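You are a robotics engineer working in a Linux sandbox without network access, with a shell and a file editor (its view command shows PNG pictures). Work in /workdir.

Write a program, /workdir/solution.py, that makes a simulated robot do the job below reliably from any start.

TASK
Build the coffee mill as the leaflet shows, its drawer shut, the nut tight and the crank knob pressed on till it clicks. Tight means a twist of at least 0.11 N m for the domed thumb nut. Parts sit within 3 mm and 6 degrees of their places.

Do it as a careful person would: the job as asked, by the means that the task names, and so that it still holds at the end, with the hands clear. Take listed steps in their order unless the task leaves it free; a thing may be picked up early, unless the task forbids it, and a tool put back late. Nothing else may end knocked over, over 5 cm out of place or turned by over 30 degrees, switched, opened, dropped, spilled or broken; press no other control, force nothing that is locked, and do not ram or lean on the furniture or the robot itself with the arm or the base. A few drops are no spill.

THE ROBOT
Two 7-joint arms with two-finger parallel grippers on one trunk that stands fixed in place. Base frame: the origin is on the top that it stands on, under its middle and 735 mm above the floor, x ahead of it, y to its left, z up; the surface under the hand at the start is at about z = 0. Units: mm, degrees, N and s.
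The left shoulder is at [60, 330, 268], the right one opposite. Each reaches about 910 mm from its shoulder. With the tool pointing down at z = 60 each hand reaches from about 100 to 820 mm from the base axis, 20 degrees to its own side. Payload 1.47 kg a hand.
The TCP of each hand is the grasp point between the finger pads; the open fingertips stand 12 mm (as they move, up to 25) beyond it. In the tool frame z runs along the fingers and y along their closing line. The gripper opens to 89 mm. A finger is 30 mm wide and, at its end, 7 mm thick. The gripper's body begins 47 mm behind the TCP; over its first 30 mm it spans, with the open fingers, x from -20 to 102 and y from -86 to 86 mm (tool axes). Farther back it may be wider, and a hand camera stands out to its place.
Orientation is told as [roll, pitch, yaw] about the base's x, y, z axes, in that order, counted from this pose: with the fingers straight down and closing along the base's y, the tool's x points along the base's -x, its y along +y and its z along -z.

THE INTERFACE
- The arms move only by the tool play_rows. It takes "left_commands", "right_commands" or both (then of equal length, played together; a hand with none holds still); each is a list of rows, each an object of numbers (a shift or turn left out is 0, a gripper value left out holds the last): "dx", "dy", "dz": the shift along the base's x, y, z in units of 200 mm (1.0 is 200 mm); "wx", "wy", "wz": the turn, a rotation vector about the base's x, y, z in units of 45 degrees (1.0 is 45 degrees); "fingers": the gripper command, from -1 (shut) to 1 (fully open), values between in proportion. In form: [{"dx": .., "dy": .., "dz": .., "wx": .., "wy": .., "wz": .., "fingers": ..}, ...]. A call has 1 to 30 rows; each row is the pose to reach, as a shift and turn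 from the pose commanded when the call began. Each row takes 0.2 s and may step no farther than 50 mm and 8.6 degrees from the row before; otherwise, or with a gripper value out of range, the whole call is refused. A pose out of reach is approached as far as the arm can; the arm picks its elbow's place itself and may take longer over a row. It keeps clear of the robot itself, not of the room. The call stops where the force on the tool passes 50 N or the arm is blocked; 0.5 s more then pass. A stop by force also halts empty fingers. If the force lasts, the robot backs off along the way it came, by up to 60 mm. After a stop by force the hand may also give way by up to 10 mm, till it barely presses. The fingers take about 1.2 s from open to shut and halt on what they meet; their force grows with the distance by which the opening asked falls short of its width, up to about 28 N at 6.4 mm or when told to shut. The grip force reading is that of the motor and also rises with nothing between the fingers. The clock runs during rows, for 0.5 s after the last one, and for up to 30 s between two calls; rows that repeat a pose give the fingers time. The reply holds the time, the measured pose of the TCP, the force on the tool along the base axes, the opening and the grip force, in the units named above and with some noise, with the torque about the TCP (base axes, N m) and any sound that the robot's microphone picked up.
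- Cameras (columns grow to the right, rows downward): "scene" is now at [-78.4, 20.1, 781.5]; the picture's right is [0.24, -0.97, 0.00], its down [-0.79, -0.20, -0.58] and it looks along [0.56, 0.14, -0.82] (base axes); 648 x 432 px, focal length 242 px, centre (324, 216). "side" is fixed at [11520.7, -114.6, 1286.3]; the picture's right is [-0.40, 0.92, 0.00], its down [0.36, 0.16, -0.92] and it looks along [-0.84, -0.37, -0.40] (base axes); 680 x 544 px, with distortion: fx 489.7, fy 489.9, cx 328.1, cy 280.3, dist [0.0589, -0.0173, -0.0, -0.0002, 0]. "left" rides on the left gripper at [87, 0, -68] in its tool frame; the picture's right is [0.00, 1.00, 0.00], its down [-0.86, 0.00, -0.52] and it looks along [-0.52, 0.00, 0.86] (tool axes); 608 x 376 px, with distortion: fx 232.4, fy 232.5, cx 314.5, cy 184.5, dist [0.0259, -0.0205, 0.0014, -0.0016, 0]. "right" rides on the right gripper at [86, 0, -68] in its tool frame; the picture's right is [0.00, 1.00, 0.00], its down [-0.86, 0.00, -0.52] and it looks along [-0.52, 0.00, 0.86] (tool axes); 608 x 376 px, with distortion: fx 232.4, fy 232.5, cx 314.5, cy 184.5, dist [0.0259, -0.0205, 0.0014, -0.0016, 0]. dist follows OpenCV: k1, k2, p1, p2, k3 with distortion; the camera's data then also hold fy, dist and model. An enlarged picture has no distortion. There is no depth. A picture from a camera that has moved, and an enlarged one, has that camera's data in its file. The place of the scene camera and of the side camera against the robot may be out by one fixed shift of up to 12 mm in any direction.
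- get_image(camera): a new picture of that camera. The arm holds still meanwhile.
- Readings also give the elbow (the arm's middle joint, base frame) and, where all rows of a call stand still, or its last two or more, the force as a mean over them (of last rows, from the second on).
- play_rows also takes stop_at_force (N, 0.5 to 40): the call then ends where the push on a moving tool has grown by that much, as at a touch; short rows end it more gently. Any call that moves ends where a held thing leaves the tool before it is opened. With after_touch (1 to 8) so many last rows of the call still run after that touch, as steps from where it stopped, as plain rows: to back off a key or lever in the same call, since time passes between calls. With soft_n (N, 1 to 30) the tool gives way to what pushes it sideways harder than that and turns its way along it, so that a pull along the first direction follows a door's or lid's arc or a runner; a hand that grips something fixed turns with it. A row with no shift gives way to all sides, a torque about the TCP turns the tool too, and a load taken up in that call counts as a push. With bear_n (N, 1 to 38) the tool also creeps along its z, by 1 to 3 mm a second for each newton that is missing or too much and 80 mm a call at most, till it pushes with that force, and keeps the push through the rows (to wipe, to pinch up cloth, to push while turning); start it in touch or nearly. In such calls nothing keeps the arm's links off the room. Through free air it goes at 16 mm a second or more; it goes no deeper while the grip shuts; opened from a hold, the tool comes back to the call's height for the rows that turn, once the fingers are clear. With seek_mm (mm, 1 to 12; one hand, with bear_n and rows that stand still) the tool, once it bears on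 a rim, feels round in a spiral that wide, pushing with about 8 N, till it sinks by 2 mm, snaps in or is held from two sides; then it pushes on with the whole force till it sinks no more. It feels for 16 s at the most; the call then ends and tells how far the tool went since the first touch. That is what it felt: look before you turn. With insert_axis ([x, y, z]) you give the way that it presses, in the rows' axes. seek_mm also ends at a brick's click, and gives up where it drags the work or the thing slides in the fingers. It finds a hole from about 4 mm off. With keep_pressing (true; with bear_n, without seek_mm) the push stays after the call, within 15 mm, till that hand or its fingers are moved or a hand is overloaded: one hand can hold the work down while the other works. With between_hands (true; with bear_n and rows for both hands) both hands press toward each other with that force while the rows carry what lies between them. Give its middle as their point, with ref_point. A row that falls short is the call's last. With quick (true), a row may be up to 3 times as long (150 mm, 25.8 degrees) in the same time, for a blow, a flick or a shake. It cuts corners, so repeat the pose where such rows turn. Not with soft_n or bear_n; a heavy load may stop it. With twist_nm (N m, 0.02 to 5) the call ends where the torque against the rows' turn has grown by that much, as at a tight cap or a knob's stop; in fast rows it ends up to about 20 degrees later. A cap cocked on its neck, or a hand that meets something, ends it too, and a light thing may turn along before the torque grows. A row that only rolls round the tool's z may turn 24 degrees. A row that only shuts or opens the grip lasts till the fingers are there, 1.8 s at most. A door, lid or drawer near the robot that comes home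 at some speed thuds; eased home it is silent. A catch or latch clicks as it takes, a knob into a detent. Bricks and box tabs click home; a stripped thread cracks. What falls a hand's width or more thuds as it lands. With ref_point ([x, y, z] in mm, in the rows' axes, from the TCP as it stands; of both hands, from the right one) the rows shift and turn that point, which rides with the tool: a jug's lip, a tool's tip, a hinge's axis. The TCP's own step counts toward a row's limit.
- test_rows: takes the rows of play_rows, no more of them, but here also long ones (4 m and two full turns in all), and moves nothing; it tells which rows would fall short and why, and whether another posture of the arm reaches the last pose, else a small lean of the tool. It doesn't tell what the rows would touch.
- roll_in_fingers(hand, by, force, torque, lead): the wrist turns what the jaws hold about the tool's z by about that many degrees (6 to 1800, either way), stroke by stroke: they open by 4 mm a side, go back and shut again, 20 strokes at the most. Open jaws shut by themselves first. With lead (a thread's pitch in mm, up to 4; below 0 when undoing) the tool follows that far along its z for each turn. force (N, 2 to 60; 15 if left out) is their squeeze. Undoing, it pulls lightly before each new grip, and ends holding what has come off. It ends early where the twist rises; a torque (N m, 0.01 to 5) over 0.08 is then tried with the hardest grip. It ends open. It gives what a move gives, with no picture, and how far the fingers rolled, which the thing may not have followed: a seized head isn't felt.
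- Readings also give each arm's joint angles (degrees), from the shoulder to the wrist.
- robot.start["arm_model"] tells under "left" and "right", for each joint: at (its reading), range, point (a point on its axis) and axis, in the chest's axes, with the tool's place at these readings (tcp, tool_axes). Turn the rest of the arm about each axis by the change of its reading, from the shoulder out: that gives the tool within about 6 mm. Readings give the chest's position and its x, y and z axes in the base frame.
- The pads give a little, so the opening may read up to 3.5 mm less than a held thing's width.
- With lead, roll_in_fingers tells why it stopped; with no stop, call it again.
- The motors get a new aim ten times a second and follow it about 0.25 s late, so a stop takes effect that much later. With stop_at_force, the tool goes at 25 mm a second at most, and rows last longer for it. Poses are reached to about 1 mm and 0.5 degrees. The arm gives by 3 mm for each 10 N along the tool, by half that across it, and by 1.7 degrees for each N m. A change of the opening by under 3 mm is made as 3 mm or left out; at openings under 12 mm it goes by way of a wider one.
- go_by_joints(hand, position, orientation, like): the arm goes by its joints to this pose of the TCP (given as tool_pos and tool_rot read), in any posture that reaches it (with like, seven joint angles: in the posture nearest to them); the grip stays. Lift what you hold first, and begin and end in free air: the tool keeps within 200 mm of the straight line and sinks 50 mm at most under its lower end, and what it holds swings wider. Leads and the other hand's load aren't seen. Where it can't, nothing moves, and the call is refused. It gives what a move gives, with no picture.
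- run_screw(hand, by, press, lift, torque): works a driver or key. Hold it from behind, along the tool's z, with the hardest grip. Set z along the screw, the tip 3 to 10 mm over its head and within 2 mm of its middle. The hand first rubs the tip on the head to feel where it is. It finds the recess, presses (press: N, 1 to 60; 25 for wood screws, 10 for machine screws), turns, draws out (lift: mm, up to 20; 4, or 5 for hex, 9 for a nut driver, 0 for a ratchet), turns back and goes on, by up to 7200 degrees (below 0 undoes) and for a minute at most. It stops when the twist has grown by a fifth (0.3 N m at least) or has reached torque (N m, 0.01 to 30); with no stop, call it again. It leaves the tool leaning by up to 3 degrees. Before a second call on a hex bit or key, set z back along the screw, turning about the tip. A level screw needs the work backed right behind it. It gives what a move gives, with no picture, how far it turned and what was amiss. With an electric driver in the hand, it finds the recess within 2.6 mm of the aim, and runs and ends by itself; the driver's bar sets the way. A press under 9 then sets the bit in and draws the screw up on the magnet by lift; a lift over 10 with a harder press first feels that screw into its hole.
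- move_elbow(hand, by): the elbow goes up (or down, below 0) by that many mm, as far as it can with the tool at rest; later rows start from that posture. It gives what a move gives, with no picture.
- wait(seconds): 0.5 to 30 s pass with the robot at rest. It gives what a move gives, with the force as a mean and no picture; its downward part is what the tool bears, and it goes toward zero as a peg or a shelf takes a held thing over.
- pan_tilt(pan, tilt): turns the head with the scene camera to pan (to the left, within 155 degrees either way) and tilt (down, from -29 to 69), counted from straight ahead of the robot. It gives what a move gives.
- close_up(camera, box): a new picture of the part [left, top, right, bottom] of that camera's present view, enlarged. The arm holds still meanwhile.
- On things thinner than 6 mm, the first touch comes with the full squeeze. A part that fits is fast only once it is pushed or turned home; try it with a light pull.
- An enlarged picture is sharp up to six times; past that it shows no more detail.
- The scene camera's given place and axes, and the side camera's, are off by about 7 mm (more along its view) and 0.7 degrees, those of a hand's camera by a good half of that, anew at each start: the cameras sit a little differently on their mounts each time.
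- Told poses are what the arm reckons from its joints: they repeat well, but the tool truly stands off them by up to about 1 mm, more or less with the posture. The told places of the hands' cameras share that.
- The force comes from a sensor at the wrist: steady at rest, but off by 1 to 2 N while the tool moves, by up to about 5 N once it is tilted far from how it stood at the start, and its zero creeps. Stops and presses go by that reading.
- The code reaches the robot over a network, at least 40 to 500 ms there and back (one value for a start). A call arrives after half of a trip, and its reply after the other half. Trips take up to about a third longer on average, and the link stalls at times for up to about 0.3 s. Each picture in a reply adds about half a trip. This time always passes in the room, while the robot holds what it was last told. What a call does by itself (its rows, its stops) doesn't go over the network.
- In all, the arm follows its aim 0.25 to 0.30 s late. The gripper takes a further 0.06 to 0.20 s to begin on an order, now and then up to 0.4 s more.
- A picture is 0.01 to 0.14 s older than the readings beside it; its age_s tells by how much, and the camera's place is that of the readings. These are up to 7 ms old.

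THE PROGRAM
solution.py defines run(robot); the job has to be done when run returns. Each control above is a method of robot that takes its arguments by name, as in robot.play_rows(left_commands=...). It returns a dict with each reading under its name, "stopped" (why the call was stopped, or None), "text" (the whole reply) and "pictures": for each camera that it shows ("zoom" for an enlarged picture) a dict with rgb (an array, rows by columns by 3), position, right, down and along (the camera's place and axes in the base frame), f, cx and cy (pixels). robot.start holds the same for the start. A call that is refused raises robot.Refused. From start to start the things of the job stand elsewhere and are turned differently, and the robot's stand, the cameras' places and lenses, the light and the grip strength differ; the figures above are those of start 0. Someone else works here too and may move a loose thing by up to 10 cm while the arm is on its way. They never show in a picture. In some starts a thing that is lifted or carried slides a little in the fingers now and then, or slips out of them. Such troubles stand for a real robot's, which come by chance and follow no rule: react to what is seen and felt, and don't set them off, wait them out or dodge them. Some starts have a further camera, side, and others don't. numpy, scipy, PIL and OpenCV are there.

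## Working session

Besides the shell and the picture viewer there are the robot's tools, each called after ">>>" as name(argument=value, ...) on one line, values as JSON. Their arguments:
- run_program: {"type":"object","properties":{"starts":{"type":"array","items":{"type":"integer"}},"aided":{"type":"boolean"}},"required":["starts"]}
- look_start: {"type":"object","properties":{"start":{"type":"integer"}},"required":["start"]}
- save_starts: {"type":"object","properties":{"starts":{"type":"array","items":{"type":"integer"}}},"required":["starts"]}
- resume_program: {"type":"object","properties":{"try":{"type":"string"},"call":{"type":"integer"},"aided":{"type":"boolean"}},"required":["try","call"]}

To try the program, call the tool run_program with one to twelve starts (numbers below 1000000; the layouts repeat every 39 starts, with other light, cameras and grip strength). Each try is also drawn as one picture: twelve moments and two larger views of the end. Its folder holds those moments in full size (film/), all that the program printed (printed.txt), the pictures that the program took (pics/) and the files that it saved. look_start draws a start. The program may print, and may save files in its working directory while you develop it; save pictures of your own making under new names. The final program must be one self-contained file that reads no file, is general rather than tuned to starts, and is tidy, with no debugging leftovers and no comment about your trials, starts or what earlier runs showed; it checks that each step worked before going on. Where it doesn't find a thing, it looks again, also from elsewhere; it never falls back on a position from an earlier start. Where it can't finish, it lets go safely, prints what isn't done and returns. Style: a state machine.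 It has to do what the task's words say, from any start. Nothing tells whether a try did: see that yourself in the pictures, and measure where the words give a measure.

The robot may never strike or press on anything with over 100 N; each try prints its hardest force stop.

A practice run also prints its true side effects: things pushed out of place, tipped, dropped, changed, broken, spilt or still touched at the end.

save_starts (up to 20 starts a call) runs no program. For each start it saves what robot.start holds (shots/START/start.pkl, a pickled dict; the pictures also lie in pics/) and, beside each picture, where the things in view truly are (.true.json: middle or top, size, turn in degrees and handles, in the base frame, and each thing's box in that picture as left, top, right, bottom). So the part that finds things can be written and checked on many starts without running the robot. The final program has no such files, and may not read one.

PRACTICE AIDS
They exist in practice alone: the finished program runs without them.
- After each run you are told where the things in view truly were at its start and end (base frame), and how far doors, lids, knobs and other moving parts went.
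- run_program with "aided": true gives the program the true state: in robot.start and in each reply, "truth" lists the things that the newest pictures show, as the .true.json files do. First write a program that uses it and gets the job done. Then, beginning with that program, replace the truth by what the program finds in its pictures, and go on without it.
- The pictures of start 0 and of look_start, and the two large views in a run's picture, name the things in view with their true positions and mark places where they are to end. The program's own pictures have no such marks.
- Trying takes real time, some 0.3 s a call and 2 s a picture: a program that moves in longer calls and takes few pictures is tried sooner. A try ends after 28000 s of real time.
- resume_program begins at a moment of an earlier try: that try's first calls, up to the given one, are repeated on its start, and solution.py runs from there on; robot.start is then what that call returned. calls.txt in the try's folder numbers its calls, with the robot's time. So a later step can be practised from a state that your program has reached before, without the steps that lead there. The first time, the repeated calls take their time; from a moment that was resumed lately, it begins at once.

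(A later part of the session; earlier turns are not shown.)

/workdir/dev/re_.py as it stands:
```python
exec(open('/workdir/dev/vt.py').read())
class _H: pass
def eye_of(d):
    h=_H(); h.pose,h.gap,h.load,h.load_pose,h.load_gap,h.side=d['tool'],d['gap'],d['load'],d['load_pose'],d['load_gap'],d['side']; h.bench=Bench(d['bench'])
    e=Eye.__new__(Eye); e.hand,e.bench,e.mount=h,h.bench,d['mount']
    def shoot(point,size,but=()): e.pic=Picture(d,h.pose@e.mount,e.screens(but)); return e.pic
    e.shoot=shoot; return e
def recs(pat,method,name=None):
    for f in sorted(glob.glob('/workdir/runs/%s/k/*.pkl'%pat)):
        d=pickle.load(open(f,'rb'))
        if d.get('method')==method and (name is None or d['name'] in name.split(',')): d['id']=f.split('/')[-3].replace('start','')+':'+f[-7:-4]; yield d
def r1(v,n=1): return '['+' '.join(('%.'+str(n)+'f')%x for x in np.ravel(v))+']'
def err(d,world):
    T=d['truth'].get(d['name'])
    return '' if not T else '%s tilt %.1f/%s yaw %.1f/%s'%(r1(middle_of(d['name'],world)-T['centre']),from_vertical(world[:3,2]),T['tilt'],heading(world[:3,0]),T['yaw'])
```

```bash
cd /workdir; cat src/g_grasp.py src/h_look.py
```

```text
# ---------------------------------------------------------------- grasps

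FINE_SPINS = np.array(over(Z, *np.arange(0, 360, 7.5)))
SPINS = FINE_SPINS[::2]
BLOCKED = 100.0


@dataclass
class Grasps:
    """Tool poses in a part's frame, each with the part's width there, the opening on the way in, and a cost."""
    poses: np.ndarray
    widths: np.ndarray
    openings: np.ndarray
    costs: np.ndarray

    def __getitem__(self, chosen):
        return Grasps(self.poses[chosen], self.widths[chosen], self.openings[chosen], self.costs[chosen])


def slanted_holds(shape):
    """Holds for a small round part that lies on its side, at a slant to its axis or along it."""
    for roll in (-70, -20, 20, 70, 90):
        across = spun(roll * X)[:3, 1]
        extent = (shape.corners - shape.middle) @ across
        yield Hold(shape.middle + across * (extent.max() + extent.min()) / 2, np.ptp(extent), 7, roll=roll, cost=20, is_firm=False)


@cache
def grasps(name, firmly):
    """All the ways to take the part in which the hand touches it with the pads only."""
    part, found = PARTS[name], []
    holds = part.holds + (list(slanted_holds(part.shape)) if name in ('cone', 'ring burr', 'knob') else [])
    for held in holds:
        for tilt, offset, shallower, spare in itertools.product(range(-180, 180, 10), held.offsets, (0, 3), (20, 10)):
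            if held.depth - shallower >= 2 and held.tilts[0] <= abs(tilt) <= held.tilts[1] and (held.is_firm or not firmly):
                pose = held.pose @ spun(tilt * Y) @ frame((offset, 0, held.depth - shallower - finger_reach(held.width)))
                cost = held.cost + (offset / 5) ** 2 + 1.5 * shallower + 0.4 * (20 - spare)
                found.append((pose, held.width, min(held.width + spare, FULL_GAP - 1), cost))
    found, alone = Grasps(*map(np.array, zip(*found))), Bench({name: np.eye(4)})
    for error in ((2, 0, 0), (-2, 0, 0), (2.5, 0, -4), (-2.5, 0, -4)):
        found = found[alone.room(*hand_balls(found.poses @ frame(error), found.widths + 5)) > -0.5]
    for back in (0, 15, 30):
        found = found[alone.room(*hand_balls(found.poses @ frame(-back * Z), found.openings)) > 1]
    return found


@dataclass
class Plan:
    """Take `name` at `origin` with the tool at `grasp` in its frame, and let it go at `place`: on the mill, or aside."""
    name: str
    origin: np.ndarray
    grasp: np.ndarray
    width: float
    opening: float
    place: np.ndarray
    lift: float
    blockers: list
    is_final: bool
    setbacks: int = 0


class Planner:
    """Finds a grasp that suits both where a part lies and where it is to go. It shuns the tool poses in `failed`."""

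    def __init__(self, hand, built):
        self.hand, self.bench, self.built = hand, hand.bench, built
        self.failed = []

    def loose(self, name):
        return [other for other in PARTS if other in self.bench and other != name and other not in self.built]

    def access_room(self, tools, held, names):
        """The hand's clearance as it comes in open and shuts, or opens and leaves."""
        stages = [(tools, held.widths)] + [(tools @ frame(-back * Z), held.openings) for back in (0, 15, 35, STAND_OFF)]
        return np.min([self.hand.hand_room(poses, gaps, names) for poses, gaps in stages], 0)

    def access_cost(self, name, tools, held):
        slant = from_vertical(tools[:, :3, :3] @ (CAMERA_IN_TOOL[:3, 3] - 20 * Z))
        cost = held.costs + (from_vertical(-tools[:, :3, 2]) / 22) ** 2 + (np.maximum(slant - 45, 0) / 8) ** 2
        for tool in self.failed:
            cost += 30 * (norm(tools[:, :3, 3] - tool[:3, 3]) + norm(turn_between(tool, tools)) < 25)
        fixed = self.bench.keys() - {name, *GROUND, *self.loose(name)}
        checks = [lambda i: np.where(self.hand.hand_room(tools[i], held.widths[i], GROUND) > 1, 0, np.inf),
                  lambda i: tightness(self.access_room(tools[i], held[i], fixed), 1.0, np.inf),
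                  lambda i: self.hand.strain(tools[i]),
                  lambda i: self.hand.strain(tools[i] @ frame(-STAND_OFF * Z)) / 2,
                  lambda i: tightness(self.access_room(tools[i], held[i], self.loose(name)), 2.0, BLOCKED)]
        for check in checks:
            alive = np.isfinite(cost)
            if alive.any():
                cost[alive] += check(alive)
        return cost

    def picks(self, name, firmly):
        """The grasps that the arm can make where the part lies, each at its best turn round the part's axis, and that turn."""
        found, pose = grasps(name, firmly), self.bench[name]
        spins = FINE_SPINS if PARTS[name].is_round else SPINS[:1]
        tools = pose @ spins @ found.poses[:, None]
        steep = (tools[..., 2, 2] < -0.5) & (np.abs(tools[..., 2, 1]) < (0.25 if PARTS[name].is_round else 0.6))
        cost = np.full(steep.shape, np.inf)
        cost[steep] = self.access_cost(name, tools[steep], found[np.nonzero(steep)[0]])
        alive = np.isfinite(cost)
        if alive.any():
            eyes = (tools[alive] @ frame(-STAND_OFF * Z) @ CAMERA_IN_TOOL)[:, :3, 3]
            sight = self.bench.sight(eyes, carry(pose, SHAPES[name].middle), self.bench.keys() - {name, *GROUND})
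            cost[alive] += 2 * np.maximum(10 - sight, 0)
        best = [i for i in np.argsort(cost.min(1)) if alive[i].any()][:150]
        return Grasps(found.poses, found.widths, found.openings, cost.min(1))[best], spins[cost.argmin(1)][best]

    def plan(self, name, places, lifts, costs, is_final):
        """The cheapest plan that ends at one of the places, or None."""
        found, spins = self.picks(name, is_final)
        best, least = None, np.inf
        for first in range(0, len(spins), 10):
            if found.costs[first] < least:
                some, where = grid(np.arange(first, min(first + 10, len(spins))), np.arange(len(places))).T
                total = self.access_cost(name, places[where] @ found.poses[some], found[some]) + costs[where]
                if total.min() < least:
                    best, least = (some[total.argmin()], where[total.argmin()]), total.min()
        if best is None:
            return None
        held, spin, place = found[[best[0]]], spins[best[0]], places[best[1]]
        tools = np.array([self.bench[name] @ spin, place]) @ held.poses[0]
        blockers = [other for other in self.loose(name)
                    if self.access_room(tools, held, [other]).min() < 2 or self.lies_on(other, name)]
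        return Plan(name, self.bench[name], spin @ held.poses[0], held.widths[0], held.openings[0], place @ inverse(spin), lifts[best[1]],
                    blockers, is_final)

    def cut_off(self):
        """The loose parts that the arm could hardly reach past the finished mill."""
        self.bench['finished mill'] = self.bench['case']
        far = [name for name in self.loose('spindle') if norm((middle_of(name, self.bench[name]) - self.hand.chain.shoulder)[:2]) > 740]
        names = [name for name in far if not (self.picks(name, False)[0].costs % BLOCKED < 60).any()]
        del self.bench['finished mill']
        return names

    def lies_on(self, upper, name):
        skin = carry(self.bench[name], SHAPES[name].skin)
        return self.bench.room(skin + 6 * Z, 0.0, [upper]) < min(self.bench.room(skin, 0.0, [upper]), 0) - 1.5

    def drawer_lane(self):
        seat = PARTS['drawer'].seat
        return carry(self.bench['case'] @ seat.pose, grid(np.linspace(-24, 24, 5), np.arange(-seat.arrive - 30, -10, 12), [10]))

    def to_mill(self, name, home):
        """The plan to bring the part to its home, or to as near as it may be let go."""
        seat, spins = PARTS[name].seat, SPINS if PARTS[name].is_round else SPINS[:1]
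        lifts = np.arange(seat.let_go[0], seat.let_go[1] + 1, 7)
        places = np.array([home @ frame(lift * seat.back) @ spin for spin in spins for lift in lifts])
        lifts = np.tile(lifts, len(spins))
        plan = self.plan(name, places, lifts, seat.lift_cost * (lifts - lifts[0]), True)
        if plan and name == 'drawer':
            plan.blockers += [other for other in self.loose(name) if self.bench.room(self.drawer_lane(), 20.0, [other]) < 0]
        if plan and name == 'spindle':
            plan.blockers += self.cut_off()
        return plan

    def free_spots(self, name):
        """Spots on the board with room all round the part, within easy reach and near to where it is."""
        shape = SHAPES[name]
        spots = carry(self.bench['board'], grid(np.arange(-320, 321, 20), np.arange(-220, 21, 20), [10]))
        room = np.min([SHAPES[other].distance(carry(inverse(self.bench[other]), spots))
                       for other in self.bench.keys() - set(GROUND)], 0) - norm(shape.half[:2])
        if 'drawer' not in self.built:
            room = np.minimum(room, norm(spots[:, None] - self.drawer_lane()).min(1) - norm(shape.half[:2]) - 15)
        cost = 4 * np.maximum(45 - room, 0) + np.abs(norm((spots - self.hand.chain.shoulder)[:, :2]) - 470) / 2
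        cost += norm(spots - self.bench.get(name, self.hand.pose)[:3, 3]) / 3
        return spots[np.argsort(cost)[:2]]

    def places_aside(self, name):
        """Free poses on the board, and what they cost: the usual attitude least."""
        part = PARTS[name]
        places = [resting(part.shape, spin @ attitude, spot, BOARD_HEIGHT)
                  for spot in self.free_spots(name) for attitude in part.attitudes for spin in SPINS[::2]]
        return np.array(places), np.array([0.5 * norm(turn_between(part.attitudes[0], attitude))
                                           for _ in range(2) for attitude in part.attitudes for _ in SPINS[::2]])

    def aside(self, name):
        places, costs = self.places_aside(name)
        return self.plan(name, places, np.zeros(len(places)), costs, False)


# ---------------------------------------------------------------- the hand camera

LYING = (3, 3, 0.1, 0.1, 0.1, 5)
LEANING = (4, 4, 5, 12, 12, 6)
VIEW_HEIGHT, VIEW_SIZE = 420.0, 460.0
FLOORS = (BOARD_HEIGHT, 0.0, BOARD_HEIGHT + CASE_HEIGHT)
SEARCH_ORDER = ('hopper', 'lid', 'drawer', 'crank', 'setting ring', 'knob', 'ring burr', 'cone', 'nut')
LANDMARKS = {'case': np.array([(29 * x, 28 * y, CASE_HEIGHT + 1) for x, y in grid(range(-2, 3), range(-2, 3)) if 2 in (abs(x), abs(y))]),
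             'spindle': grid((-4, 4), [0], (93, 100, 107)), 'crank': grid((CRANK_ARM - 4, CRANK_ARM + 4), [0], (10, 17, 24))}


def square(reach, step, height=0.0):
    """Shifts over a level square, and up and down by `height`."""
    steps, levels = (step * np.arange(-int(far / step), int(far / step) + 1) for far in (reach, height))
    return grid(steps, steps, levels)


def middle_of(name, pose):
    return carry(pose, SHAPES[name].middle)


def ways_to_lie(name, attitudes):
    part = PARTS[name]
    yaws = np.arange(0, 360, min(15, 330 / part.shape.radius))
    return [spun(yaw * Z) @ attitude for attitude in attitudes
            for yaw in (yaws[:1] if part.is_round and abs(attitude[2, 2]) > 0.999 else yaws)]


class Eye:
    """Finds and measures things with the camera on a hand."""

    def __init__(self, hand):
        self.hand, self.bench, self.mount = hand, hand.bench, CAMERA_IN_TOOL
        self.is_calibrated = False
        self.lens = hand.robot.start['pictures'][hand.side]

    def screens(self, but=()):
        hand = self.hand
        things = {**self.bench, **({hand.load: hand.pose @ hand.load_pose} if hand.load else {})}
        return [(gripper_screen(hand.gap), hand.pose)] + [
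            (SHAPES[name], pose) for name, pose in things.items() if name not in (*GROUND, *but)]

    def shoot(self, point, size, but=()):
        """An enlarged picture, `size` high, round the point. All known things but the named ones may hide others."""
        self.hand.rest()
        pose, limits = self.hand.pose @ self.mount, np.array(self.lens['rgb'].shape[1::-1])
        local = carry(inverse(pose), point)
        half = np.clip(self.lens['f'] * size / 2 / max(local[2], 1) / limits[1], 1 / 12, 1 / 2) * limits
        centre = np.clip(self.lens['f'] * local[:2] / max(local[2], 1) + (self.lens['cx'], self.lens['cy']), half, limits - half)
        box = np.r_[np.floor(centre - half), np.ceil(centre + half)].clip(0, np.tile(limits, 2))
        reply = self.hand.robot.close_up(camera=self.hand.side, box=box.astype(int).tolist())
        return Picture(reply['pictures']['zoom'], pose, self.screens(but))

    def calibrate(self):
        """Finds how the camera sits on the hand, from the fingertips in its picture; tells whether that was clear."""
        self.hand.grip(42)
        picture = self.shoot(carry(self.hand.pose, (finger_reach(42) - 10) * Z), 60)
        picture.pose, picture.screens = CAMERA_IN_TOOL, []
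        shifts = square(11, 1.2, 18) @ CAMERA_IN_TOOL[:3, :3].T
        pose, agreement = seek(picture, Shape(*fingertips(self.hand.gap)), [np.eye(4)], shifts, (5, 5, 5, 0.4, 0.4, 0.4), CAMERA_IN_TOOL)
        if agreement > 0.6:
            self.mount, self.is_calibrated = inverse(pose) @ CAMERA_IN_TOOL, True
        return self.is_calibrated

    def sees_case(self):
        """Whether enough of the case's top is in view to measure it."""
        view = Picture(self.lens, self.hand.pose @ self.mount, self.screens(['case']))
        return view.shows(carry(self.bench['case'], LANDMARKS['case'])).mean() > 0.3

    def case(self, reach, turn):
        """The case's pose, sought this far and this many degrees from where it was, and its agreement."""
        pose = self.bench['case']
        picture = self.shoot(carry(pose, CASE_HEIGHT * Z), 150 + 2 * reach, ['case'])
        poses = [pose @ spun(yaw * Z) for yaw in np.arange(-turn, turn + 1, 2)]
        pose, agreement = seek(picture, CASE_TOP, poses, square(reach, 1.2), (3, 3, 1.5, 0.05, 0.05, 3))
        return resting(SHAPES['case'], spun(heading(pose[:3, 0]) * Z), middle_of('case', pose), BOARD_HEIGHT), agreement

    def spindle(self, pose, reach):
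        """The pose of the standing spindle, which leans a little and may be turned any way, and its agreement."""
        top = pose @ frame(SPINDLE_TIP - 12 * Z)
        picture = self.shoot(top[:3, 3], 36 + 2 * reach, ['spindle'])
        poses = [pose @ spun(yaw * Z) for yaw in range(0, 90, 15)]
        return seek(picture, SHAPES['spindle'], poses, square(reach, 0.5), (2, 2, 0.05, 1, 1, 10), top)

    def crank(self, pose, turn):
        """The crank's pose on the spindle, sought this many degrees either way, and its agreement."""
        picture = self.shoot(carry(pose, (40, 0, 8)), 110 + turn, ['crank'])
        poses = [pose @ spun(yaw * Z) @ sag for yaw in np.arange(-turn, turn + 1, 1.5) for sag in PARTS['crank'].seat.sags[::2]]
        return seek(picture, SHAPES['crank'], poses, square(7, 1), (3, 3, 0.2, 1.5, 1.5, 3), pose)

    def load(self):
        """The pose of the held part in the tool frame, and its agreement. It may droop, or have slid down."""
        hand, part = self.hand, PARTS[self.hand.load]
        pose, pads = hand.pose @ hand.load_pose, carry(hand.pose, (finger_reach(hand.gap) - 5) * Z)
        picture = self.shoot(middle_of(hand.load, pose) - 6 * Z, 2 * part.shape.radius + 26, [hand.load])
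        across, ray = hand.pose[:3, 1], unit(pads - picture.pose[:3, 3])
        about = placed(hand.pose @ spun(np.degrees(np.arcsin(ray @ hand.pose[:3, 0])) * Y), pads)
        droops, found = (0, -4, 4, -9, 9, -15, 15), []
        for slides, turns, along, play, droop, doubt in (([0], [0], about[:3, 0], part.play, part.droop, 0),
                                                         ([0], droops, about[:3, 0], 2, 3, 0.12 - part.droop / 25),
                                                         (range(4, 40, 6), droops, Z, 2, 3, 0.12)):
            poses = [turned_about(shifted(pose, -slide * Z), pads, turn * across) for slide in slides for turn in turns]
            shifts = grid(play * np.linspace(-1.5, 1.5, 13), (-0.6, 0, 0.6)) @ [along, across]
            fitted, agreement = seek(picture, part.shape, poses, shifts, (play, 0.5, 0.02, part.wobble, droop, part.wobble), about)
            found.append((inverse(hand.pose) @ fitted, agreement - doubt))
        return max(found, key=lambda entry: entry[1])

    def seated(self, name, home):
        """The pose of a part on its way into this home, and its agreement."""
        seat, shape = PARTS[name].seat, SHAPES[name]
        picture = self.shoot(middle_of(name, home @ frame(55 * seat.is_level * seat.back)), 2 * shape.radius + 40, [name])
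        shifts = (grid(np.arange(-2, 2.1), np.arange(-2, 2.1), [0])[:, [0, 2, 1] if seat.is_level else [0, 1, 2]][:, None]
                  + np.arange(-1, seat.entry + 3)[:, None] * seat.back).reshape(-1, 3)
        poses = [home @ spun(yaw * Z) @ sag for yaw in (range(-12, 13, 2) if name == 'crank' else [0]) for sag in seat.sags]
        return seek(picture, shape, poses, shifts @ home[:3, :3].T, (1.5, 1.5, 1.5, 2, 2, 2))

    def loose(self, name, pose, reach):
        """The pose of a part that lies about there, and its agreement."""
        part, middle = PARTS[name], middle_of(name, pose)
        picture = self.shoot(middle, 2 * (part.shape.radius + reach) + 6, [name])
        if part.is_mirror:
            shifts = square(reach, 0.5)
            match = picture.mirror_likeness(pose, shifts)
            return shifted(pose, shifts[match.argmax()]), match.max()
        upright = part.is_round and abs(pose[2, 2]) > 0.999
        poses = [turned_about(pose, middle, yaw * Z) for yaw in ([0] if upright else np.arange(-4, 5) * min(5, 110 / part.shape.radius))]
        pose, agreement = seek(picture, part.shape, poses, square(reach, 1), LYING)
        leaning = fit(part.shape, pose, picture, LEANING, reaches=(4, 3, 2, 1.5, 1, 0.6, 0.4))
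        return max((pose, agreement), (leaning, picture.agreement(part.shape, leaning) - 0.1), key=lambda entry: entry[1])

    def overview(self, point):
        self.hand.face(point, VIEW_HEIGHT, -Z)
        return self.shoot(point, VIEW_SIZE)

    def candidates(self, picture, name, attitudes, board_only=False):
        """Where the part may lie in this picture, the likeliest first."""
        part, board, found = PARTS[name], self.bench['board'], []
        spots = grid(np.arange(-600, 600, 3), np.arange(-500, 400, 3), [0])
        on_board = box_distance(spots[:, :2], BOARD_HALF) < 10
        areas = carry(board, spots[on_board]), carry(board, spots[~on_board]), carry(self.bench['case'], square(57, 3) + CASE_HEIGHT * Z)
        for places, floor in zip(areas, FLOORS[:1] if board_only else FLOORS):
            places = places[picture.contains(picture.project(places)), :2]
            if len(places):
                found += search(picture, part, ways_to_lie(name, attitudes), places, floor)
        return sorted(found, key=lambda entry: -entry[0])

    def likeliest(self, name, candidates):
        """Measures the candidates; gives the one that explains most edges and lies free of other things, and its agreement."""
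        shape, best, most = SHAPES[name], (None, 0.0), 0.0
        for pose, agreement in (self.loose(name, pose, 5) for match, pose in candidates if match > 0.4):
            _, runs = shape.outline(carry(inverse(pose) @ self.hand.pose, self.mount[:3, 3]))
            evidence = (agreement - 0.4) * norm(runs).sum()
            if evidence > most and self.bench.room(carry(pose, shape.skin), 0.0) > -7:
                best, most = (pose, agreement), evidence
        return best

    def find(self, name, point):
        """Looks round the point for a part in any attitude, then from close by. Gives its pose and agreement."""
        part = PARTS[name]
        pose, agreement = self.likeliest(name, self.candidates(self.overview(point), name, part.attitudes)[:4])
        if agreement < 0.5:
            return None, 0.0
        middle, lowest = middle_of(name, pose), carry(pose, part.shape.corners)[:, 2].min()
        floor = min(FLOORS, key=lambda floor: abs(floor - lowest))
        self.hand.face(middle, 170 + part.shape.radius, unit((middle - self.hand.chain.shoulder) * (1, 1, 0)) - 2 * Z)
        picture, places = self.shoot(middle, 2 * part.shape.radius + 50), (middle + square(16, 2))[:, :2]
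        return self.likeliest(name, [found for attitude in part.attitudes
                                     for found in search(picture, part, ways_to_lie(name, [attitude]), places, floor, 1)])

    def share_in_view(self, tools, name):
        """How much of a guide the camera sees past the hand and its load, from each tool pose."""
        hand, marks = self.hand, carry(self.bench[name], LANDMARKS[name])
        view = Picture(self.lens, self.mount, [(gripper_screen(hand.gap), np.eye(4)), (SHAPES[hand.load], hand.load_pose)])
        return view.shows(carry(inverse(tools), marks).reshape(-1, 3)).reshape(len(tools), -1).mean(1)
```

```bash
cd /workdir; sed -n 1,290p src/i_job.py
```

```text
# ---------------------------------------------------------------- the job

class State(Enum):
    FIND_BOARD = auto()
    FIND_CASE = auto()
    SURVEY = auto()
    CHOOSE = auto()
    LOCATE = auto()
    PLAN = auto()
    PICK = auto()
    SET_ASIDE = auto()
    ALIGN = auto()
    INSERT = auto()
    CHECK = auto()
    SHUT = auto()
    TIGHTEN = auto()
    CLICK = auto()
    AIM = auto()
    RECOVER = auto()
    FINISH = auto()


STEPS = {'put in the drawer': 'drawer', 'shut the drawer': State.SHUT, 'set in the spindle': 'spindle',
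         'put on the cone burr': 'cone', 'put on the ring burr': 'ring burr', 'put on the hopper': 'hopper',
         'put on the lid': 'lid', 'put on the setting ring': 'setting ring', 'put on the crank': 'crank',
         'put on the nut': 'nut', 'tighten the nut': State.TIGHTEN, 'put on the knob': 'knob',
         'click the knob home': State.CLICK, 'turn the crank as the leaflet shows': State.AIM,
         'see that the drawer is still shut': State.SHUT}
MOST_ATTEMPTS = 10
STATIONS = [(x, -120, 0) for x in (-255, 0, 255)]
FAR_STATIONS = [(-330, 60, 0), (330, 60, 0), (-130, -300, 0), (130, -300, 0), (-400, -260, 0), (400, -260, 0)]
PECKS = [(0, 0), (1, 0), (-1, 0), (0, 0.9), (0, -0.9), (2, 0), (-2, 0), (1.2, 1.1), (-1.2, -1.1), (1.2, -1.1), (-1.2, 1.1), (3.2, 0), (-3.2, 0),
         (0, 1.9), (0, -1.9), (2.5, 1.2), (2.5, -1.2)]
TWIST = 0.17
CLICKED_HEIGHT = 43.7
SPINDLE_PLAY = 0.8


class Job:
    """The state machine. Each state has a method of its name, which returns the next state."""

    def __init__(self, robot):
        self.robot, self.bench = robot, Bench(table=np.eye(4))
        self.hands = [Hand(robot, side, self.bench) for side in ('left', 'right')]
        self.hand, self.helper = self.hands
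        self.eye = self.planner = self.task = self.part = self.trouble = None
        self.todo, self.attempts = list(STEPS), 0
        self.built, self.last_seen, self.exits = {}, {}, {}

    def run(self, state=State.FIND_BOARD):
        while state:
            try:
                state = getattr(self, state.name.lower())()
            except Trouble as trouble:
                self.trouble = trouble
                print(f'{state.name}: {trouble}')
                state = None if state is State.FINISH else self.again(State.RECOVER)
        print('Not done: ' + '; '.join(self.todo) if self.todo else 'The coffee mill is built.')

    def again(self, state):
        """Counts one more attempt at the present step; gives the state, or FINISH after too many."""
        self.attempts += 1
        return state if self.attempts <= MOST_ATTEMPTS else State.FINISH

    # ------------------------------------------------------------ what is known

    def place_case(self, pose):
        self.bench.update({name: pose @ on_case for name, on_case in self.built.items()}, case=pose)

    def fix(self, name, pose):
        """Notes a part as built in."""
        self.bench[name], self.built[name] = pose, inverse(self.bench['case']) @ pose

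    def forget(self, name):
        if name in self.bench:
            self.last_seen[name] = middle_of(name, self.bench.pop(name))
        self.built.pop(name, None)

    def home(self, name):
        """Where the part belongs. The crank goes on pointing at the robot, where the other hand can hold it."""
        pose = self.bench['case'] @ PARTS[name].seat.pose
        if name == 'crank':
            return placed(spun(180 * Z), pose[:3, 3])
        return self.bench['crank'] @ inverse(PARTS['crank'].seat.pose) @ PARTS[name].seat.pose if name == 'knob' else pose

    def see_case(self):
        """Measures the case from where the hand is, if it shows from there."""
        if self.eye.sees_case():
            pose, agreement = self.eye.case(8, 4)
            if agreement < 0.5:
                raise CaseMoved('the case is not where it was')
            self.place_case(pose)

    def see_spindle(self):
        pose, agreement = self.eye.spindle(self.home('spindle'), 6.5)
        if agreement < 0.4:
            raise Trouble('the spindle is not seen in the case')
        self.fix('spindle', pose)

    def see_crank(self):
        """Measures the crank on the spindle, and moves what rides on it along."""
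        level = placed(spun(heading(self.bench['crank'][:3, 0]) * Z), self.home('crank')[:3, 3])
        for turn in (9, 180):
            pose, agreement = self.eye.crank(level, turn)
            if agreement > 0.5:
                self.turn_crank(pose)
                return
        raise Trouble('the crank is not seen on the spindle')

    def turn_crank(self, pose):
        change = pose @ inverse(self.bench['crank'])
        for name in self.built.keys() & {'crank', 'nut', 'knob'}:
            self.fix(name, change @ self.bench[name])

    def view_mill(self, point, distance, direction):
        """Looks at this point of the case's frame, along this direction of it."""
        case = self.bench['case']
        self.hand.face(carry(case, point), distance, case[:3, :3] @ direction)
        self.see_case()

    def view_crank(self):
        self.view_mill(SPINDLE_TIP + 70 * Z, 240, (0.3 * np.sin(self.attempts), 0.2, -1))
        self.see_crank()

    def see_seated(self, name):
        """Looks at a part on the mill, from up to three sides. Gives how far it stands out of its home, or None."""
        seat = PARTS[name].seat
        middle = carry(inverse(self.bench['case']), middle_of(name, self.home(name)))
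        for x, y in ((0, 1), (0.8, 0.6), (-0.8, 0.6)):
            self.view_mill(middle + 50 * seat.is_level * seat.back, 230, (x, y, -1.2 if seat.is_level else -0.55))
            home = self.home(name)
            pose, agreement = self.eye.seated(name, home)
            if agreement > 0.5:
                self.fix(name, pose)
                return carry(inverse(home), pose[:3, 3]) @ seat.back
        return None

    # ------------------------------------------------------------ moves in tight places

    def reach_in(self, hand, pose, gap, slack=2.0):
        """Goes from the stand-off to the pose, with the fingers open and ready to stop at a touch."""
        self.exits[hand] = pose @ frame(-STAND_OFF * Z)
        hand.move(self.exits[hand], gap=gap)
        if hand.feel(pose, 5, 5) and norm(hand.pose[:3, 3] - pose[:3, 3]) > slack:
            raise Trouble('the fingers met something on their way in')

    def let_go(self, hand, gap):
        hand.load = None
        hand.grip(gap)
        self.exits[hand] = hand.goal @ frame(-STAND_OFF * Z)
        self.back_out(hand)

    def back_out(self, hand):
        if hand in self.exits:
            hand.move(self.exits.pop(hand), step=25)

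    def from_above(self, point, gap, names, turn=0.0):
        """The best upright tool pose with the fingertips at this point, that can also roll on by `turn`."""
        poses = np.array([placed(pointing_down(yaw), point + finger_reach(gap) * Z) for yaw in range(0, 360, 10)])
        joints, _ = self.hand.chain.upright(poses)
        return self.hand.choose(poses, gap + 14, names, np.abs(joints[:, 6] - turn / 2) / 10)

    # ------------------------------------------------------------ states that look

    def find_board(self):
        for hand in self.hands:
            hand.park()
        for pan, tilt in ((0, 53), (20, 48), (-20, 48), (0, 62), (0, 40)):
            self.robot.pan_tilt(pan=pan, tilt=tilt)
            data = self.robot.get_image(camera='scene')['pictures']['scene']
            pose = np.vstack([np.column_stack([data[key] for key in ('right', 'down', 'along', 'position')]), (0, 0, 0, 1)])
            board, match = find_board(Picture(data, pose))
            if match > 0.3:
                self.bench.update({name: board @ on_board for name, on_board in ON_BOARD.items()})
                self.hand, self.helper = self.hands[::1 if self.bench['case'][1, 3] > 0 else -1]
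                self.eye, self.planner = Eye(self.hand), Planner(self.hand, self.built)
                return State.FIND_CASE
        raise Trouble('the board is not in view')

    def find_case(self):
        for direction in ((0, 0.3, -1), (0.5, 0.3, -1), (-0.5, 0.3, -1)):
            case = self.bench['case']
            self.hand.face(carry(case, CASE_HEIGHT * Z), 330, case[:3, :3] @ direction)
            if not self.eye.is_calibrated and not self.eye.calibrate():
                continue
            for reach, turn in ((30, 6), (120, 44)):
                pose, agreement = self.eye.case(reach, turn)
                if agreement > 0.55:
                    self.place_case(pose)
                    return State.CHOOSE if self.last_seen else State.SURVEY
        raise CaseMoved('the case was not found')

    def survey(self):
        """Finds all the loose parts, the large ones first. The board is set by the case while that stands in its place."""
        board = self.bench['case'] @ inverse(ON_BOARD['case'])
        if norm((board - self.bench['board'])[:3, 3]) < 30 and norm(turn_between(board, self.bench['board'])) < 5:
            self.bench.update({name: board @ ON_BOARD[name] for name in ON_BOARD if name in FIXTURES or not self.last_seen})
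        names = [name for name in SEARCH_ORDER if name not in self.built]
        self.last_seen['case'] = self.bench['case'][:3, 3]
        points = carry(self.bench['board'], STATIONS)
        for name in names:
            self.forget(name)
        pictures = [self.eye.overview(point) for point in points]
        for name in names:
            found = [(match, pose, picture) for picture in pictures
                     for match, pose in self.eye.candidates(picture, name, PARTS[name].attitudes[:1], True)]
            match, pose, picture = max(found, key=lambda entry: entry[0], default=(0, None, None))
            if match > 0.5:
                self.bench[name] = pose if PARTS[name].is_mirror else fit(SHAPES[name], pose, picture, LYING, reaches=(2, 1.5, 1))
                for picture in pictures:
                    picture.screens.append((SHAPES[name], self.bench[name]))
        return State.CHOOSE

    def locate(self):
        """Looks for one part, in any attitude: first where it was last seen, then everywhere."""
        name = self.part
        self.forget(name)
        near = self.last_seen.get(name, self.hand.pose[:3, 3]) * (1, 1, 0)
        points = [point for group in (STATIONS, FAR_STATIONS)
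                  for point in sorted(carry(self.bench['board'], group), key=lambda point: norm(point - near))]
        best, most = None, 0.55
        for point in [near] * (name in self.last_seen) + points:
            with suppress(Trouble):
                pose, agreement = self.eye.find(name, point)
                if agreement > most:
                    best, most = pose, agreement
            if most > 0.72:
                break
        if best is None:
            raise Trouble(f'the {name} was not found')
        self.bench[name] = best
        return State.PLAN

    # ------------------------------------------------------------ states that move a part

    def choose(self):
        if not self.todo:
            return State.FINISH
        step = STEPS[self.todo[0]]
        return step if isinstance(step, State) else State.PLAN

    def step_done(self):
        print('Done:', self.todo.pop(0))
        self.attempts = 0
        return State.CHOOSE

    def plan(self):
        """Takes the next part to the mill if it can; else it first moves that part, or one that is in the way."""
        self.part = name = STEPS[self.todo[0]]
        if name not in self.bench:
            return State.LOCATE
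        self.task, tried = self.planner.to_mill(name, self.home(name)) or self.planner.aside(name), {name}
        while self.task and set(self.task.blockers) - tried:
            blocker = next(other for other in self.task.blockers if other not in tried)
            tried.add(blocker)
            self.task = self.planner.aside(blocker) or self.task
        if not self.task:
            self.forget(name)
            raise Trouble(f'no grasp was found for the {name}')
        self.part = self.task.name
        return State.PICK

    def pick(self):
        hand, task, name = self.hand, self.task, self.part
        planned = self.bench[name] @ task.grasp
        hand.grip(task.opening)
        hand.travel(planned @ frame(-STAND_OFF * Z))
        pose, agreement = self.eye.loose(name, self.bench[name], 8)
        if agreement < 0.5:
            self.forget(name)
            raise Trouble(f'the {name} is not where it was seen')
        self.bench[name], grasp = pose, pose @ task.grasp
        if norm(grasp[:3, 3] - planned[:3, 3]) > 10 or norm(turn_between(planned, grasp)) > 8:
            raise Trouble(f'the {name} lies otherwise than it seemed')
        self.forget(name)
        self.planner.failed.append(grasp)
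        self.reach_in(hand, grasp, task.opening)
        hand.settle(grasp, 1.0)
        hand.grip(0)
        if not max(0.45 * task.width, task.width - (5 if task.is_final else 15)) < hand.gap < task.width + 3:
            raise Trouble(f'the fingers closed to {hand.gap} mm on the {name}')
        self.planner.failed.pop()
        hand.load, hand.load_pose, hand.load_gap = name, inverse(grasp) @ pose, hand.gap
        skin = carry(pose, SHAPES[name].skin)
        heights = np.arange(20, 160, 10)
        self.exits[hand] = shifted(grasp, heights[np.argmax(self.bench.room(skin + heights[:, None, None] * Z, 0.0) > 8)] * Z)
        if hand.feel(self.exits[hand], 5, 5):
            hand.move(grasp)
```

```bash
cd /workdir; sed -n 291,545p src/i_job.py
```

```text
            self.let_go(hand, task.opening)
            raise Trouble(f'the {name} is caught on something')
        del self.exits[hand]
        return State.ALIGN if task.is_final else State.SET_ASIDE

    def see_load(self):
        pose, agreement = self.eye.load()
        if agreement > 0.45:
            self.hand.load_pose = pose

    def set_aside(self):
        hand, place = self.hand, self.task.place
        tool = shifted(place @ inverse(hand.load_pose), 45 * Z)
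        hand.travel(tool)
        self.exits[hand] = tool
        hand.feel(shifted(tool, -51 * Z), 3, 2.5)
        self.bench[hand.load] = place
        self.let_go(hand, self.task.opening)
        return State.LOCATE

    def tool_for(self, height):
        """The tool pose that has the held part this far before its home, in line with its guide."""
        name, seat, home = self.part, PARTS[self.part].seat, self.home(self.part)
        pose = placed(self.task.place, home[:3, 3]) if PARTS[name].is_round else home
        if seat.guide == 'spindle':
            off_axis = (carry(self.bench['spindle'], SPINDLE_TIP - 5 * Z) - home[:3, 3]) * (1, 1, 0)
            share = np.interp(height, (self.task.lift + 8, seat.entry - 18), (0, 1)) if seat.centred else 1
            pose = shifted(pose, share * off_axis)
        if seat.guide == 'crank':
            pose = shifted(pose, (carry(self.bench['crank'], PIN_TIP) - home[:3, 3]) * (1, 1, 0))
        if name == 'crank':
            pose = pose @ spun(wrapped(heading(self.bench['spindle'][:3, 0]), 90) * Z)
        return shifted(pose, height * self.way_out()) @ inverse(self.hand.load_pose)

    def way_out(self):
        return self.bench['case'][:3, :3] @ PARTS[self.part].seat.back

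    def align(self):
        """Measures the held part and its guide from where the camera sees both, and brings the part before the guide."""
        hand, seat = self.hand, PARTS[self.part].seat
        hover = self.tool_for(seat.arrive)
        eye = (hover @ self.eye.mount)[:3, 3]
        forward = unit((hover[:3, 3] - eye) * (1, 1, 0))
        shifts = grid(np.arange(-160, 121, 20), np.arange(-120, 121, 40), (0, 30, 70, 120)) @ [forward, np.cross(forward, Z), Z]
        poses = np.array([shifted(hover, shift) for shift in shifts])
        slant = from_vertical(eye + shifts - carry(self.bench[seat.guide], LANDMARKS[seat.guide]).mean(0))
        costs = 150 * (1 - self.eye.share_in_view(poses, seat.guide)) + 0.5 * slant + 0.1 * norm(shifts)
        costs += hand.toll(*hand.chain.upright(poses))
        hand.travel(*poses[np.argsort(costs)[:4]])
        self.see_load()
        self.see_case()
        if seat.guide == 'spindle':
            self.see_spindle()
        if seat.guide == 'crank':
            self.see_crank()
        hand.travel(self.tool_for(seat.arrive))
        return State.INSERT

    def insert(self):
        """Feels the part into its home; where it catches, it draws back a little and tries to the side."""
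        hand, seat, lift, out = self.hand, PARTS[self.part].seat, self.task.lift, self.way_out()
        self.exits[hand] = self.tool_for(seat.arrive)
        across = hand.goal[:3, 1] - (hand.goal[:3, 1] @ out) * out
        sides = np.array([np.cross(unit(across), out), unit(across)])
        sides[0] *= np.sign(sides[0, 2]) if seat.is_level else 1
        if hand.feel(self.tool_for(seat.entry + 5), 5, 5):
            raise Trouble(f'the {self.part} met something above its place')
        centre, caught_at, pecks = np.zeros(3), seat.entry + 2, list(PECKS)
        while pecks:
            offset = centre + pecks.pop(0) @ sides
            start, end = caught_at + 3, lift if lift else -4
            way = [shifted(self.tool_for(height), offset) for height in np.linspace(start, end, int((start - end) / 2) + 1)]
            hand.settle(way[0], 0.6 if start < seat.entry else 1.4)
            touched = hand.play(way[1:], stop_at_force=4)
            height = (hand.pose[:3, 3] - self.tool_for(0)[:3, 3]) @ out
            if not touched or height < lift + seat.past:
                break
            hand.move(shifted(hand.goal, 3 * out))
            if height < caught_at - 4:
                centre, pecks = offset, PECKS[1:]
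            caught_at = height
        else:
            raise Trouble(f'the {self.part} caught {caught_at:.0f} mm before its place')
        home = shifted(hand.goal @ hand.load_pose, -height * out)
        if self.part == 'crank':
            turn = wrapped(180 - heading(home[:3, 0])) * Z
            hand.move(*(turned_about(hand.goal, home[:3, 3], share * turn) for share in np.linspace(0, 1, 9)[1:]))
            home = turned_about(home, home[:3, 3], turn)
        self.fix(self.part, shifted(home, height * out) if seat.is_level else home)
        self.let_go(hand, self.task.opening)
        return State.CHECK

    def check(self):
        """Sees whether the part sits in its place; if not, it is a loose part again."""
        name, seat = self.part, PARTS[self.part].seat
        allowed = seat.let_go[1] + 8 if seat.is_level else 12 if name == 'knob' else 3.5
        stands_out = self.see_seated(name)
        if stands_out is None:
            self.forget(name)
            raise Trouble(f'the {name} is not seen on the mill')
        if stands_out > allowed:
            del self.built[name]
            raise Trouble(f'the {name} has not gone home')
        return self.step_done()

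    # ------------------------------------------------------------ states that fasten

    def shut(self):
        """Pushes the drawer by its knob with the closed fingers, till a picture shows it home."""
        hand, stands_out = self.hand, self.see_seated('drawer')
        if stands_out is None:
            raise Trouble('the drawer is not seen in the case')
        if stands_out < 1.8:
            return self.step_done()
        home = self.home('drawer')
        out = -home[:3, 1]
        end = placed(pointing_down(heading(out) + 180), carry(home, DRAWER_KNOB) + 15 * out + (finger_reach(0) - 12) * Z)
        start = shifted(end, (stands_out + 10) * out)
        hand.grip(0)
        hand.travel(start @ frame(-STAND_OFF * Z))
        self.reach_in(hand, start, 0)
        hand.move(shifted(end, min(stands_out, 12) * out), step=4, stop_at_force=4) or hand.feel(shifted(end, -3 * out), 3, 1.5)
        self.fix('drawer', home)
        hand.move(shifted(hand.goal, 12 * out))
        self.let_go(hand, 40)
        return self.again(State.SHUT)

    def over_nut(self, turn=0.0):
        """Brings the open fingers round the nut."""
        rest = self.bench.keys() - {'nut'}
        pose = self.from_above(self.bench['nut'][:3, 3] + 4 * Z, 22, rest, turn)
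        self.hand.grip(40)
        self.hand.travel(pose @ frame(-STAND_OFF * Z))
        return pose

    def tighten(self):
        """One hand holds the crank's end as a loose fork, the other rolls the nut down."""
        hand, helper = self.hand, self.helper
        self.view_crank()
        hand.park()
        crank = self.bench['crank']
        end = carry(crank, (CRANK_ARM + 2, 0, 0))
        forks = np.array([placed(pointing_down(heading(crank[:3, 0]) + 180 + yaw, tilt), end) @ frame(-8 * Z)
                          for yaw in range(-30, 31, 10) for tilt in (52, 62, 72)])
        fork = helper.choose(forks, 50, None, norm(turn_between(forks[10], forks)) / 6)
        helper.grip(50)
        helper.travel(fork @ frame(-STAND_OFF * Z))
        self.reach_in(helper, fork, 50)
        helper.grip(23)
        self.bench['other hand'] = helper.pose
        self.reach_in(hand, self.over_nut(), 40)
        for _ in range(6):
            hand.roll(1800, force=15, torque=TWIST, lead=1)
            if 'rose to the torque' in hand.text:
                break
        else:
            raise Trouble('the nut does not get tight')
        self.fix('nut', crank @ frame(8 * Z))
        self.release_crank()
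        return self.step_done()

    def release_crank(self):
        self.hand.grip(40)
        self.back_out(self.hand)
        self.hand.park()
        self.bench.pop('other hand', None)
        self.let_go(self.helper, 50)
        self.helper.park()

    def click(self):
        """Squeezes the knob and the crank's end together, so that the loose case takes no force."""
        hand = self.hand
        self.view_crank()
        middle = carry(self.bench['crank'], PIN_TIP) * (1, 1, 0) + (self.home('crank')[2, 3] + CLICKED_HEIGHT / 2) * Z
        poses = np.array([placed(pointing_down(yaw, 90) @ spun(side * Z), middle) @ frame(-8 * Z)
                          for yaw in range(0, 360, 10) for side in (-90, 90)])
        pose = hand.choose(poses, 80)
        hand.grip(80)
        hand.travel(pose @ frame(-STAND_OFF * Z))
        self.reach_in(hand, pose, 80)
        hand.grip(50)
        hand.grip(0)
        clicked = 'snap' in hand.text or 'click' in hand.text or abs(hand.gap - CLICKED_HEIGHT) < 0.5
        self.let_go(hand, 80)
        if not clicked:
            raise Trouble('the knob did not click')
        return self.step_done()

    def aim(self):
        """Takes the tight nut, turns the crank till it points along the case's x, and sets the spindle upright."""
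        hand = self.hand
        self.view_crank()
        case, crank = self.bench['case'], self.bench['crank']
        turn = wrapped(heading(case[:3, 0]) - heading(crank[:3, 0]) + 90) - 90
        lean = (crank - case)[:3, 3] * (1, 1, 0)
        if max(abs(turn), norm(lean)) < 1.1 + 0.3 * self.attempts:
            return self.step_done()
        nut = self.over_nut(turn)
        self.reach_in(hand, nut, 40)
        hand.grip(0)
        hand.move(*(turned_about(nut, nut[:3, 3], share * turn * Z) for share in (1 / 3, 2 / 3, 1)))
        hand.settle(shifted(hand.goal, -lean - SPINDLE_PLAY * case[:3, 0]), 0.6)
        self.turn_crank(shifted(turned_about(crank, nut[:3, 3], turn * Z), -lean))
        self.let_go(hand, 40)
        return self.again(State.AIM)

    # ------------------------------------------------------------ states that clear up

    def free_hands(self):
        if self.helper in self.exits:
            self.release_crank()
        if self.hand in self.exits and not self.hand.load:
            self.hand.grip(min(self.hand.gap + 10, FULL_GAP))
        self.back_out(self.hand)

    def recover(self):
        """Gets the hands free, and goes on from what is known."""
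        hand = self.hand
        if 'case' not in self.bench:
            return State.FIND_BOARD
        if isinstance(self.trouble, Slipped):
            self.last_seen[hand.load], hand.load = hand.pose[:3, 3], None
            hand.grip(self.task.opening)
            self.back_out(hand)
            near_home = norm((self.last_seen[self.part] - self.home(self.part)[:3, 3])[:2]) < 50
            return State.CHECK if self.task.is_final and near_home else State.LOCATE
        self.free_hands()
        if hand.load:
            self.task.setbacks += 1
            if self.task.is_final and self.task.setbacks < 3 and not isinstance(self.trouble, CaseMoved):
                return State.ALIGN
            self.put_down()
        return State.FIND_CASE if isinstance(self.trouble, CaseMoved) else State.CHOOSE

    def put_down(self):
        """Sets the held part on a free spot, with the hand tilted as it was when it took it."""
        hand, task = self.hand, self.task
        turn, spots = placed(task.origin @ task.grasp @ hand.load_pose, (0, 0, 0)), self.planner.free_spots(hand.load)
        places = np.array([resting(SHAPES[hand.load], spin @ turn, spots[task.setbacks % len(spots)], BOARD_HEIGHT) for spin in SPINS])
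        task.place = hand.choose(places @ inverse(hand.load_pose), task.opening, self.bench.keys() - set(GROUND)) @ hand.load_pose
        self.set_aside()

    def finish(self):
        """Puts down what is still held and takes the hands away."""
        self.free_hands()
        if self.hand.load:
            self.put_down()
        self.hand.park()


def run(robot):
    Job(robot).run()
```

```bash
cd /workdir; ls dev; cat dev/surv.py; cat dev/dry.py; cat dev/ed.py; cat dev/s.sh; ls runs | tail -8
```

```text
__pycache__
build.sh
c2.py
c3.py
ck.py
collect.py
dry.py
e014.py
e018.py
e020.py
e021.py
e022.py
e023.py
ed.py
exp.py
exp_cone.py
fake.py
lib.py
load.py
meas1.py
meas2.py
meas3.py
meas4.py
mont.py
p.sh
par.pkl
par2.pkl
re_.py
refine.py
s.sh
show.py
surv.py
t1.py
t10.py
t11.py
t12.py
t13.py
t14.py
t15.py
t2.py
t3.py
t4.py
t5.py
t6.py
t7.py
t8.py
t9.py
trace.py
v.py
vis0.py
vt.py
exec(open('/workdir/dev/re_.py').read())
CAM=pickle.load(open('/workdir/data/cams.pkl','rb'))
def setup(s):
    D=data(s); T=start_truth(s); board=frame(T['board']['centre'][:2]+[9],T['board']['yaw']*Z); b=Bench(table=np.eye(4))
    for k,v in ON_BOARD.items(): b[k]=board@v
    e=Eye.__new__(Eye); e.bench=b
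    pics=[Picture(D[k]['P'],D[k]['pose']@CAM[s],[(gripper_screen(D[k]['gap']),D[k]['pose']@CAM[s]@inverse(CAMERA_IN_TOOL))]+[(SHAPES[n],p) for n,p in b.items() if n not in GROUND]) for k in sorted(D) if k.startswith('survey')]
    return e,b,pics,T
if __name__=='__main__':
  for s in map(int,sys.argv[1:]):
    try: e,b,pics,T=setup(s)
    except KeyError as ex: print(s,'no',ex); continue
    o=[]
    for name in SEARCH_ORDER:
        found=[(m,p,pic) for pic in pics for m,p in e.candidates(pic,name,PARTS[name].attitudes[:1],True)]
        m,p,pic=max(found,key=lambda x:x[0],default=(0,None,None))
        if m>0.5:
            b[name]=p if PARTS[name].is_mirror else fit(SHAPES[name],p,pic,LYING,reaches=(2,1.5,1)); a=pic.agreement(SHAPES[name],b[name])
            for q in pics: q.screens.append((SHAPES[name],b[name]))
            er=norm((middle_of(name,b[name])-T[name]['centre'])[:2]) if name in T else -1
            o.append('%s %.2f/%.2f%s'%(name[:4],m,a,' BAD%d'%er if er>8 or er<0 else ''))
        else: o.append('%s %.2f MISS'%(name[:4],m))
    print(s,*o,sep=' | ',flush=True)
exec(open('/workdir/dev/t15.py').read().split("if __name__")[0])
import traceback
class Dry(Fake):
    def __init__(s,n): super().__init__(n); s.state['stopped']=None; s.state['text']='rose to the torque snap'; s.job=None; s.moves=0
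    def play_rows(s,**k):
        r=super().play_rows(**k); h='left' if 'left_commands' in k else 'right'
        if s.state[h+'_finger_gap']<1 and s.job.task: s.state[h+'_finger_gap']=s.job.task.width-1
        return dict(s.state)
    def go_by_joints(s,**k): s.moves+=1; return super().go_by_joints(**k)
    def wait(s,**k): return dict(s.state)
    def roll_in_fingers(s,**k): return dict(s.state)
def dry(n,verbose=False):
    global print
    R=Dry(n); J=Job(R); R.job=J; t=time.time(); o=[]
    for h in J.hands: h.park()
    J.bench.update(true_bench(n)); J.hand,J.helper=J.hands[::1 if J.bench['case'][1,3]>0 else -1]; J.eye,J.planner=Eye(J.hand),Planner(J.hand,J.built); J.last_seen['case']=0
    E=J.eye; E.case=lambda *a:(J.bench['case'],1); E.spindle=lambda p,r:(p,1); E.crank=lambda p,t:(p,1); E.sees_case=lambda:True; E.load=lambda:(J.hand.load_pose,1); E.loose=lambda n,p,r:(p,1)
    E.seated=lambda n,p:(J.bench[n] if n=='drawer' else p,1)
    plan=J.plan
    def plan2():
        out=plan(); k=J.task
        if out is State.PICK: o.append(('%s %d%s%s'%(k.name[:4],tl(J.bench[k.name]@k.grasp),'^%d'%k.lift if k.lift else '','n' if k.opening-k.width<15 else '')+('>%d'%tl(k.place@k.grasp) if k.name=='knob' else '')).join('[]' if not k.is_final else ('','')))
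        return out
    J.plan=plan2
    def locate():
        if J.task and J.task.name==J.part and not J.task.is_final: J.bench[J.part]=J.task.place; return State.PLAN
        o.append('UNSEEN '+J.part); p=PARTS[J.part]; J.bench[J.part]=resting(p.shape,p.attitudes[0],J.planner.free_spots(J.part)[0],9); return State.PLAN
    J.locate=locate
    import builtins
    print=lambda *a: None if a[0].startswith(('Done','The coffee')) else o.append('!!'+' '.join(a))
    try: J.run(State.CHOOSE)
    except Exception: o.append(traceback.format_exc())
    print=builtins.print; print(n,J.hand.side[0],*o,'%d swings %.0fs'%(R.moves,time.time()-t),sep=' | ',flush=True)
for n in sys.argv[1:]: dry(int(n))
def sub(f,a,b,n=1):
    f='/workdir/src/'+f if '/' not in f else f
    s=open(f).read(); assert s.count(a)>=1,(f,a); assert n==0 or s.count(a)==1,('several',f,a); open(f,'w').write(s.replace(a,b))
#!/bin/bash
# short summary of runs: troubles only
for d in /workdir/runs/$1*; do echo "== $(basename $d)"; grep '^## \|Traceback\|Error\|^END' $d/log.txt | sed 's/^## //; s/Done: put on the /+/; s/Done: /+/' | cut -c1-${2:-70} | uniq -c | sed 's/^ *1 //; s/^ *//' | tr '\n' '|'; echo; done
033_start2
033_start5
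034_start2
034_start3
034_start5
034_start9
035_start9
036_start9
```

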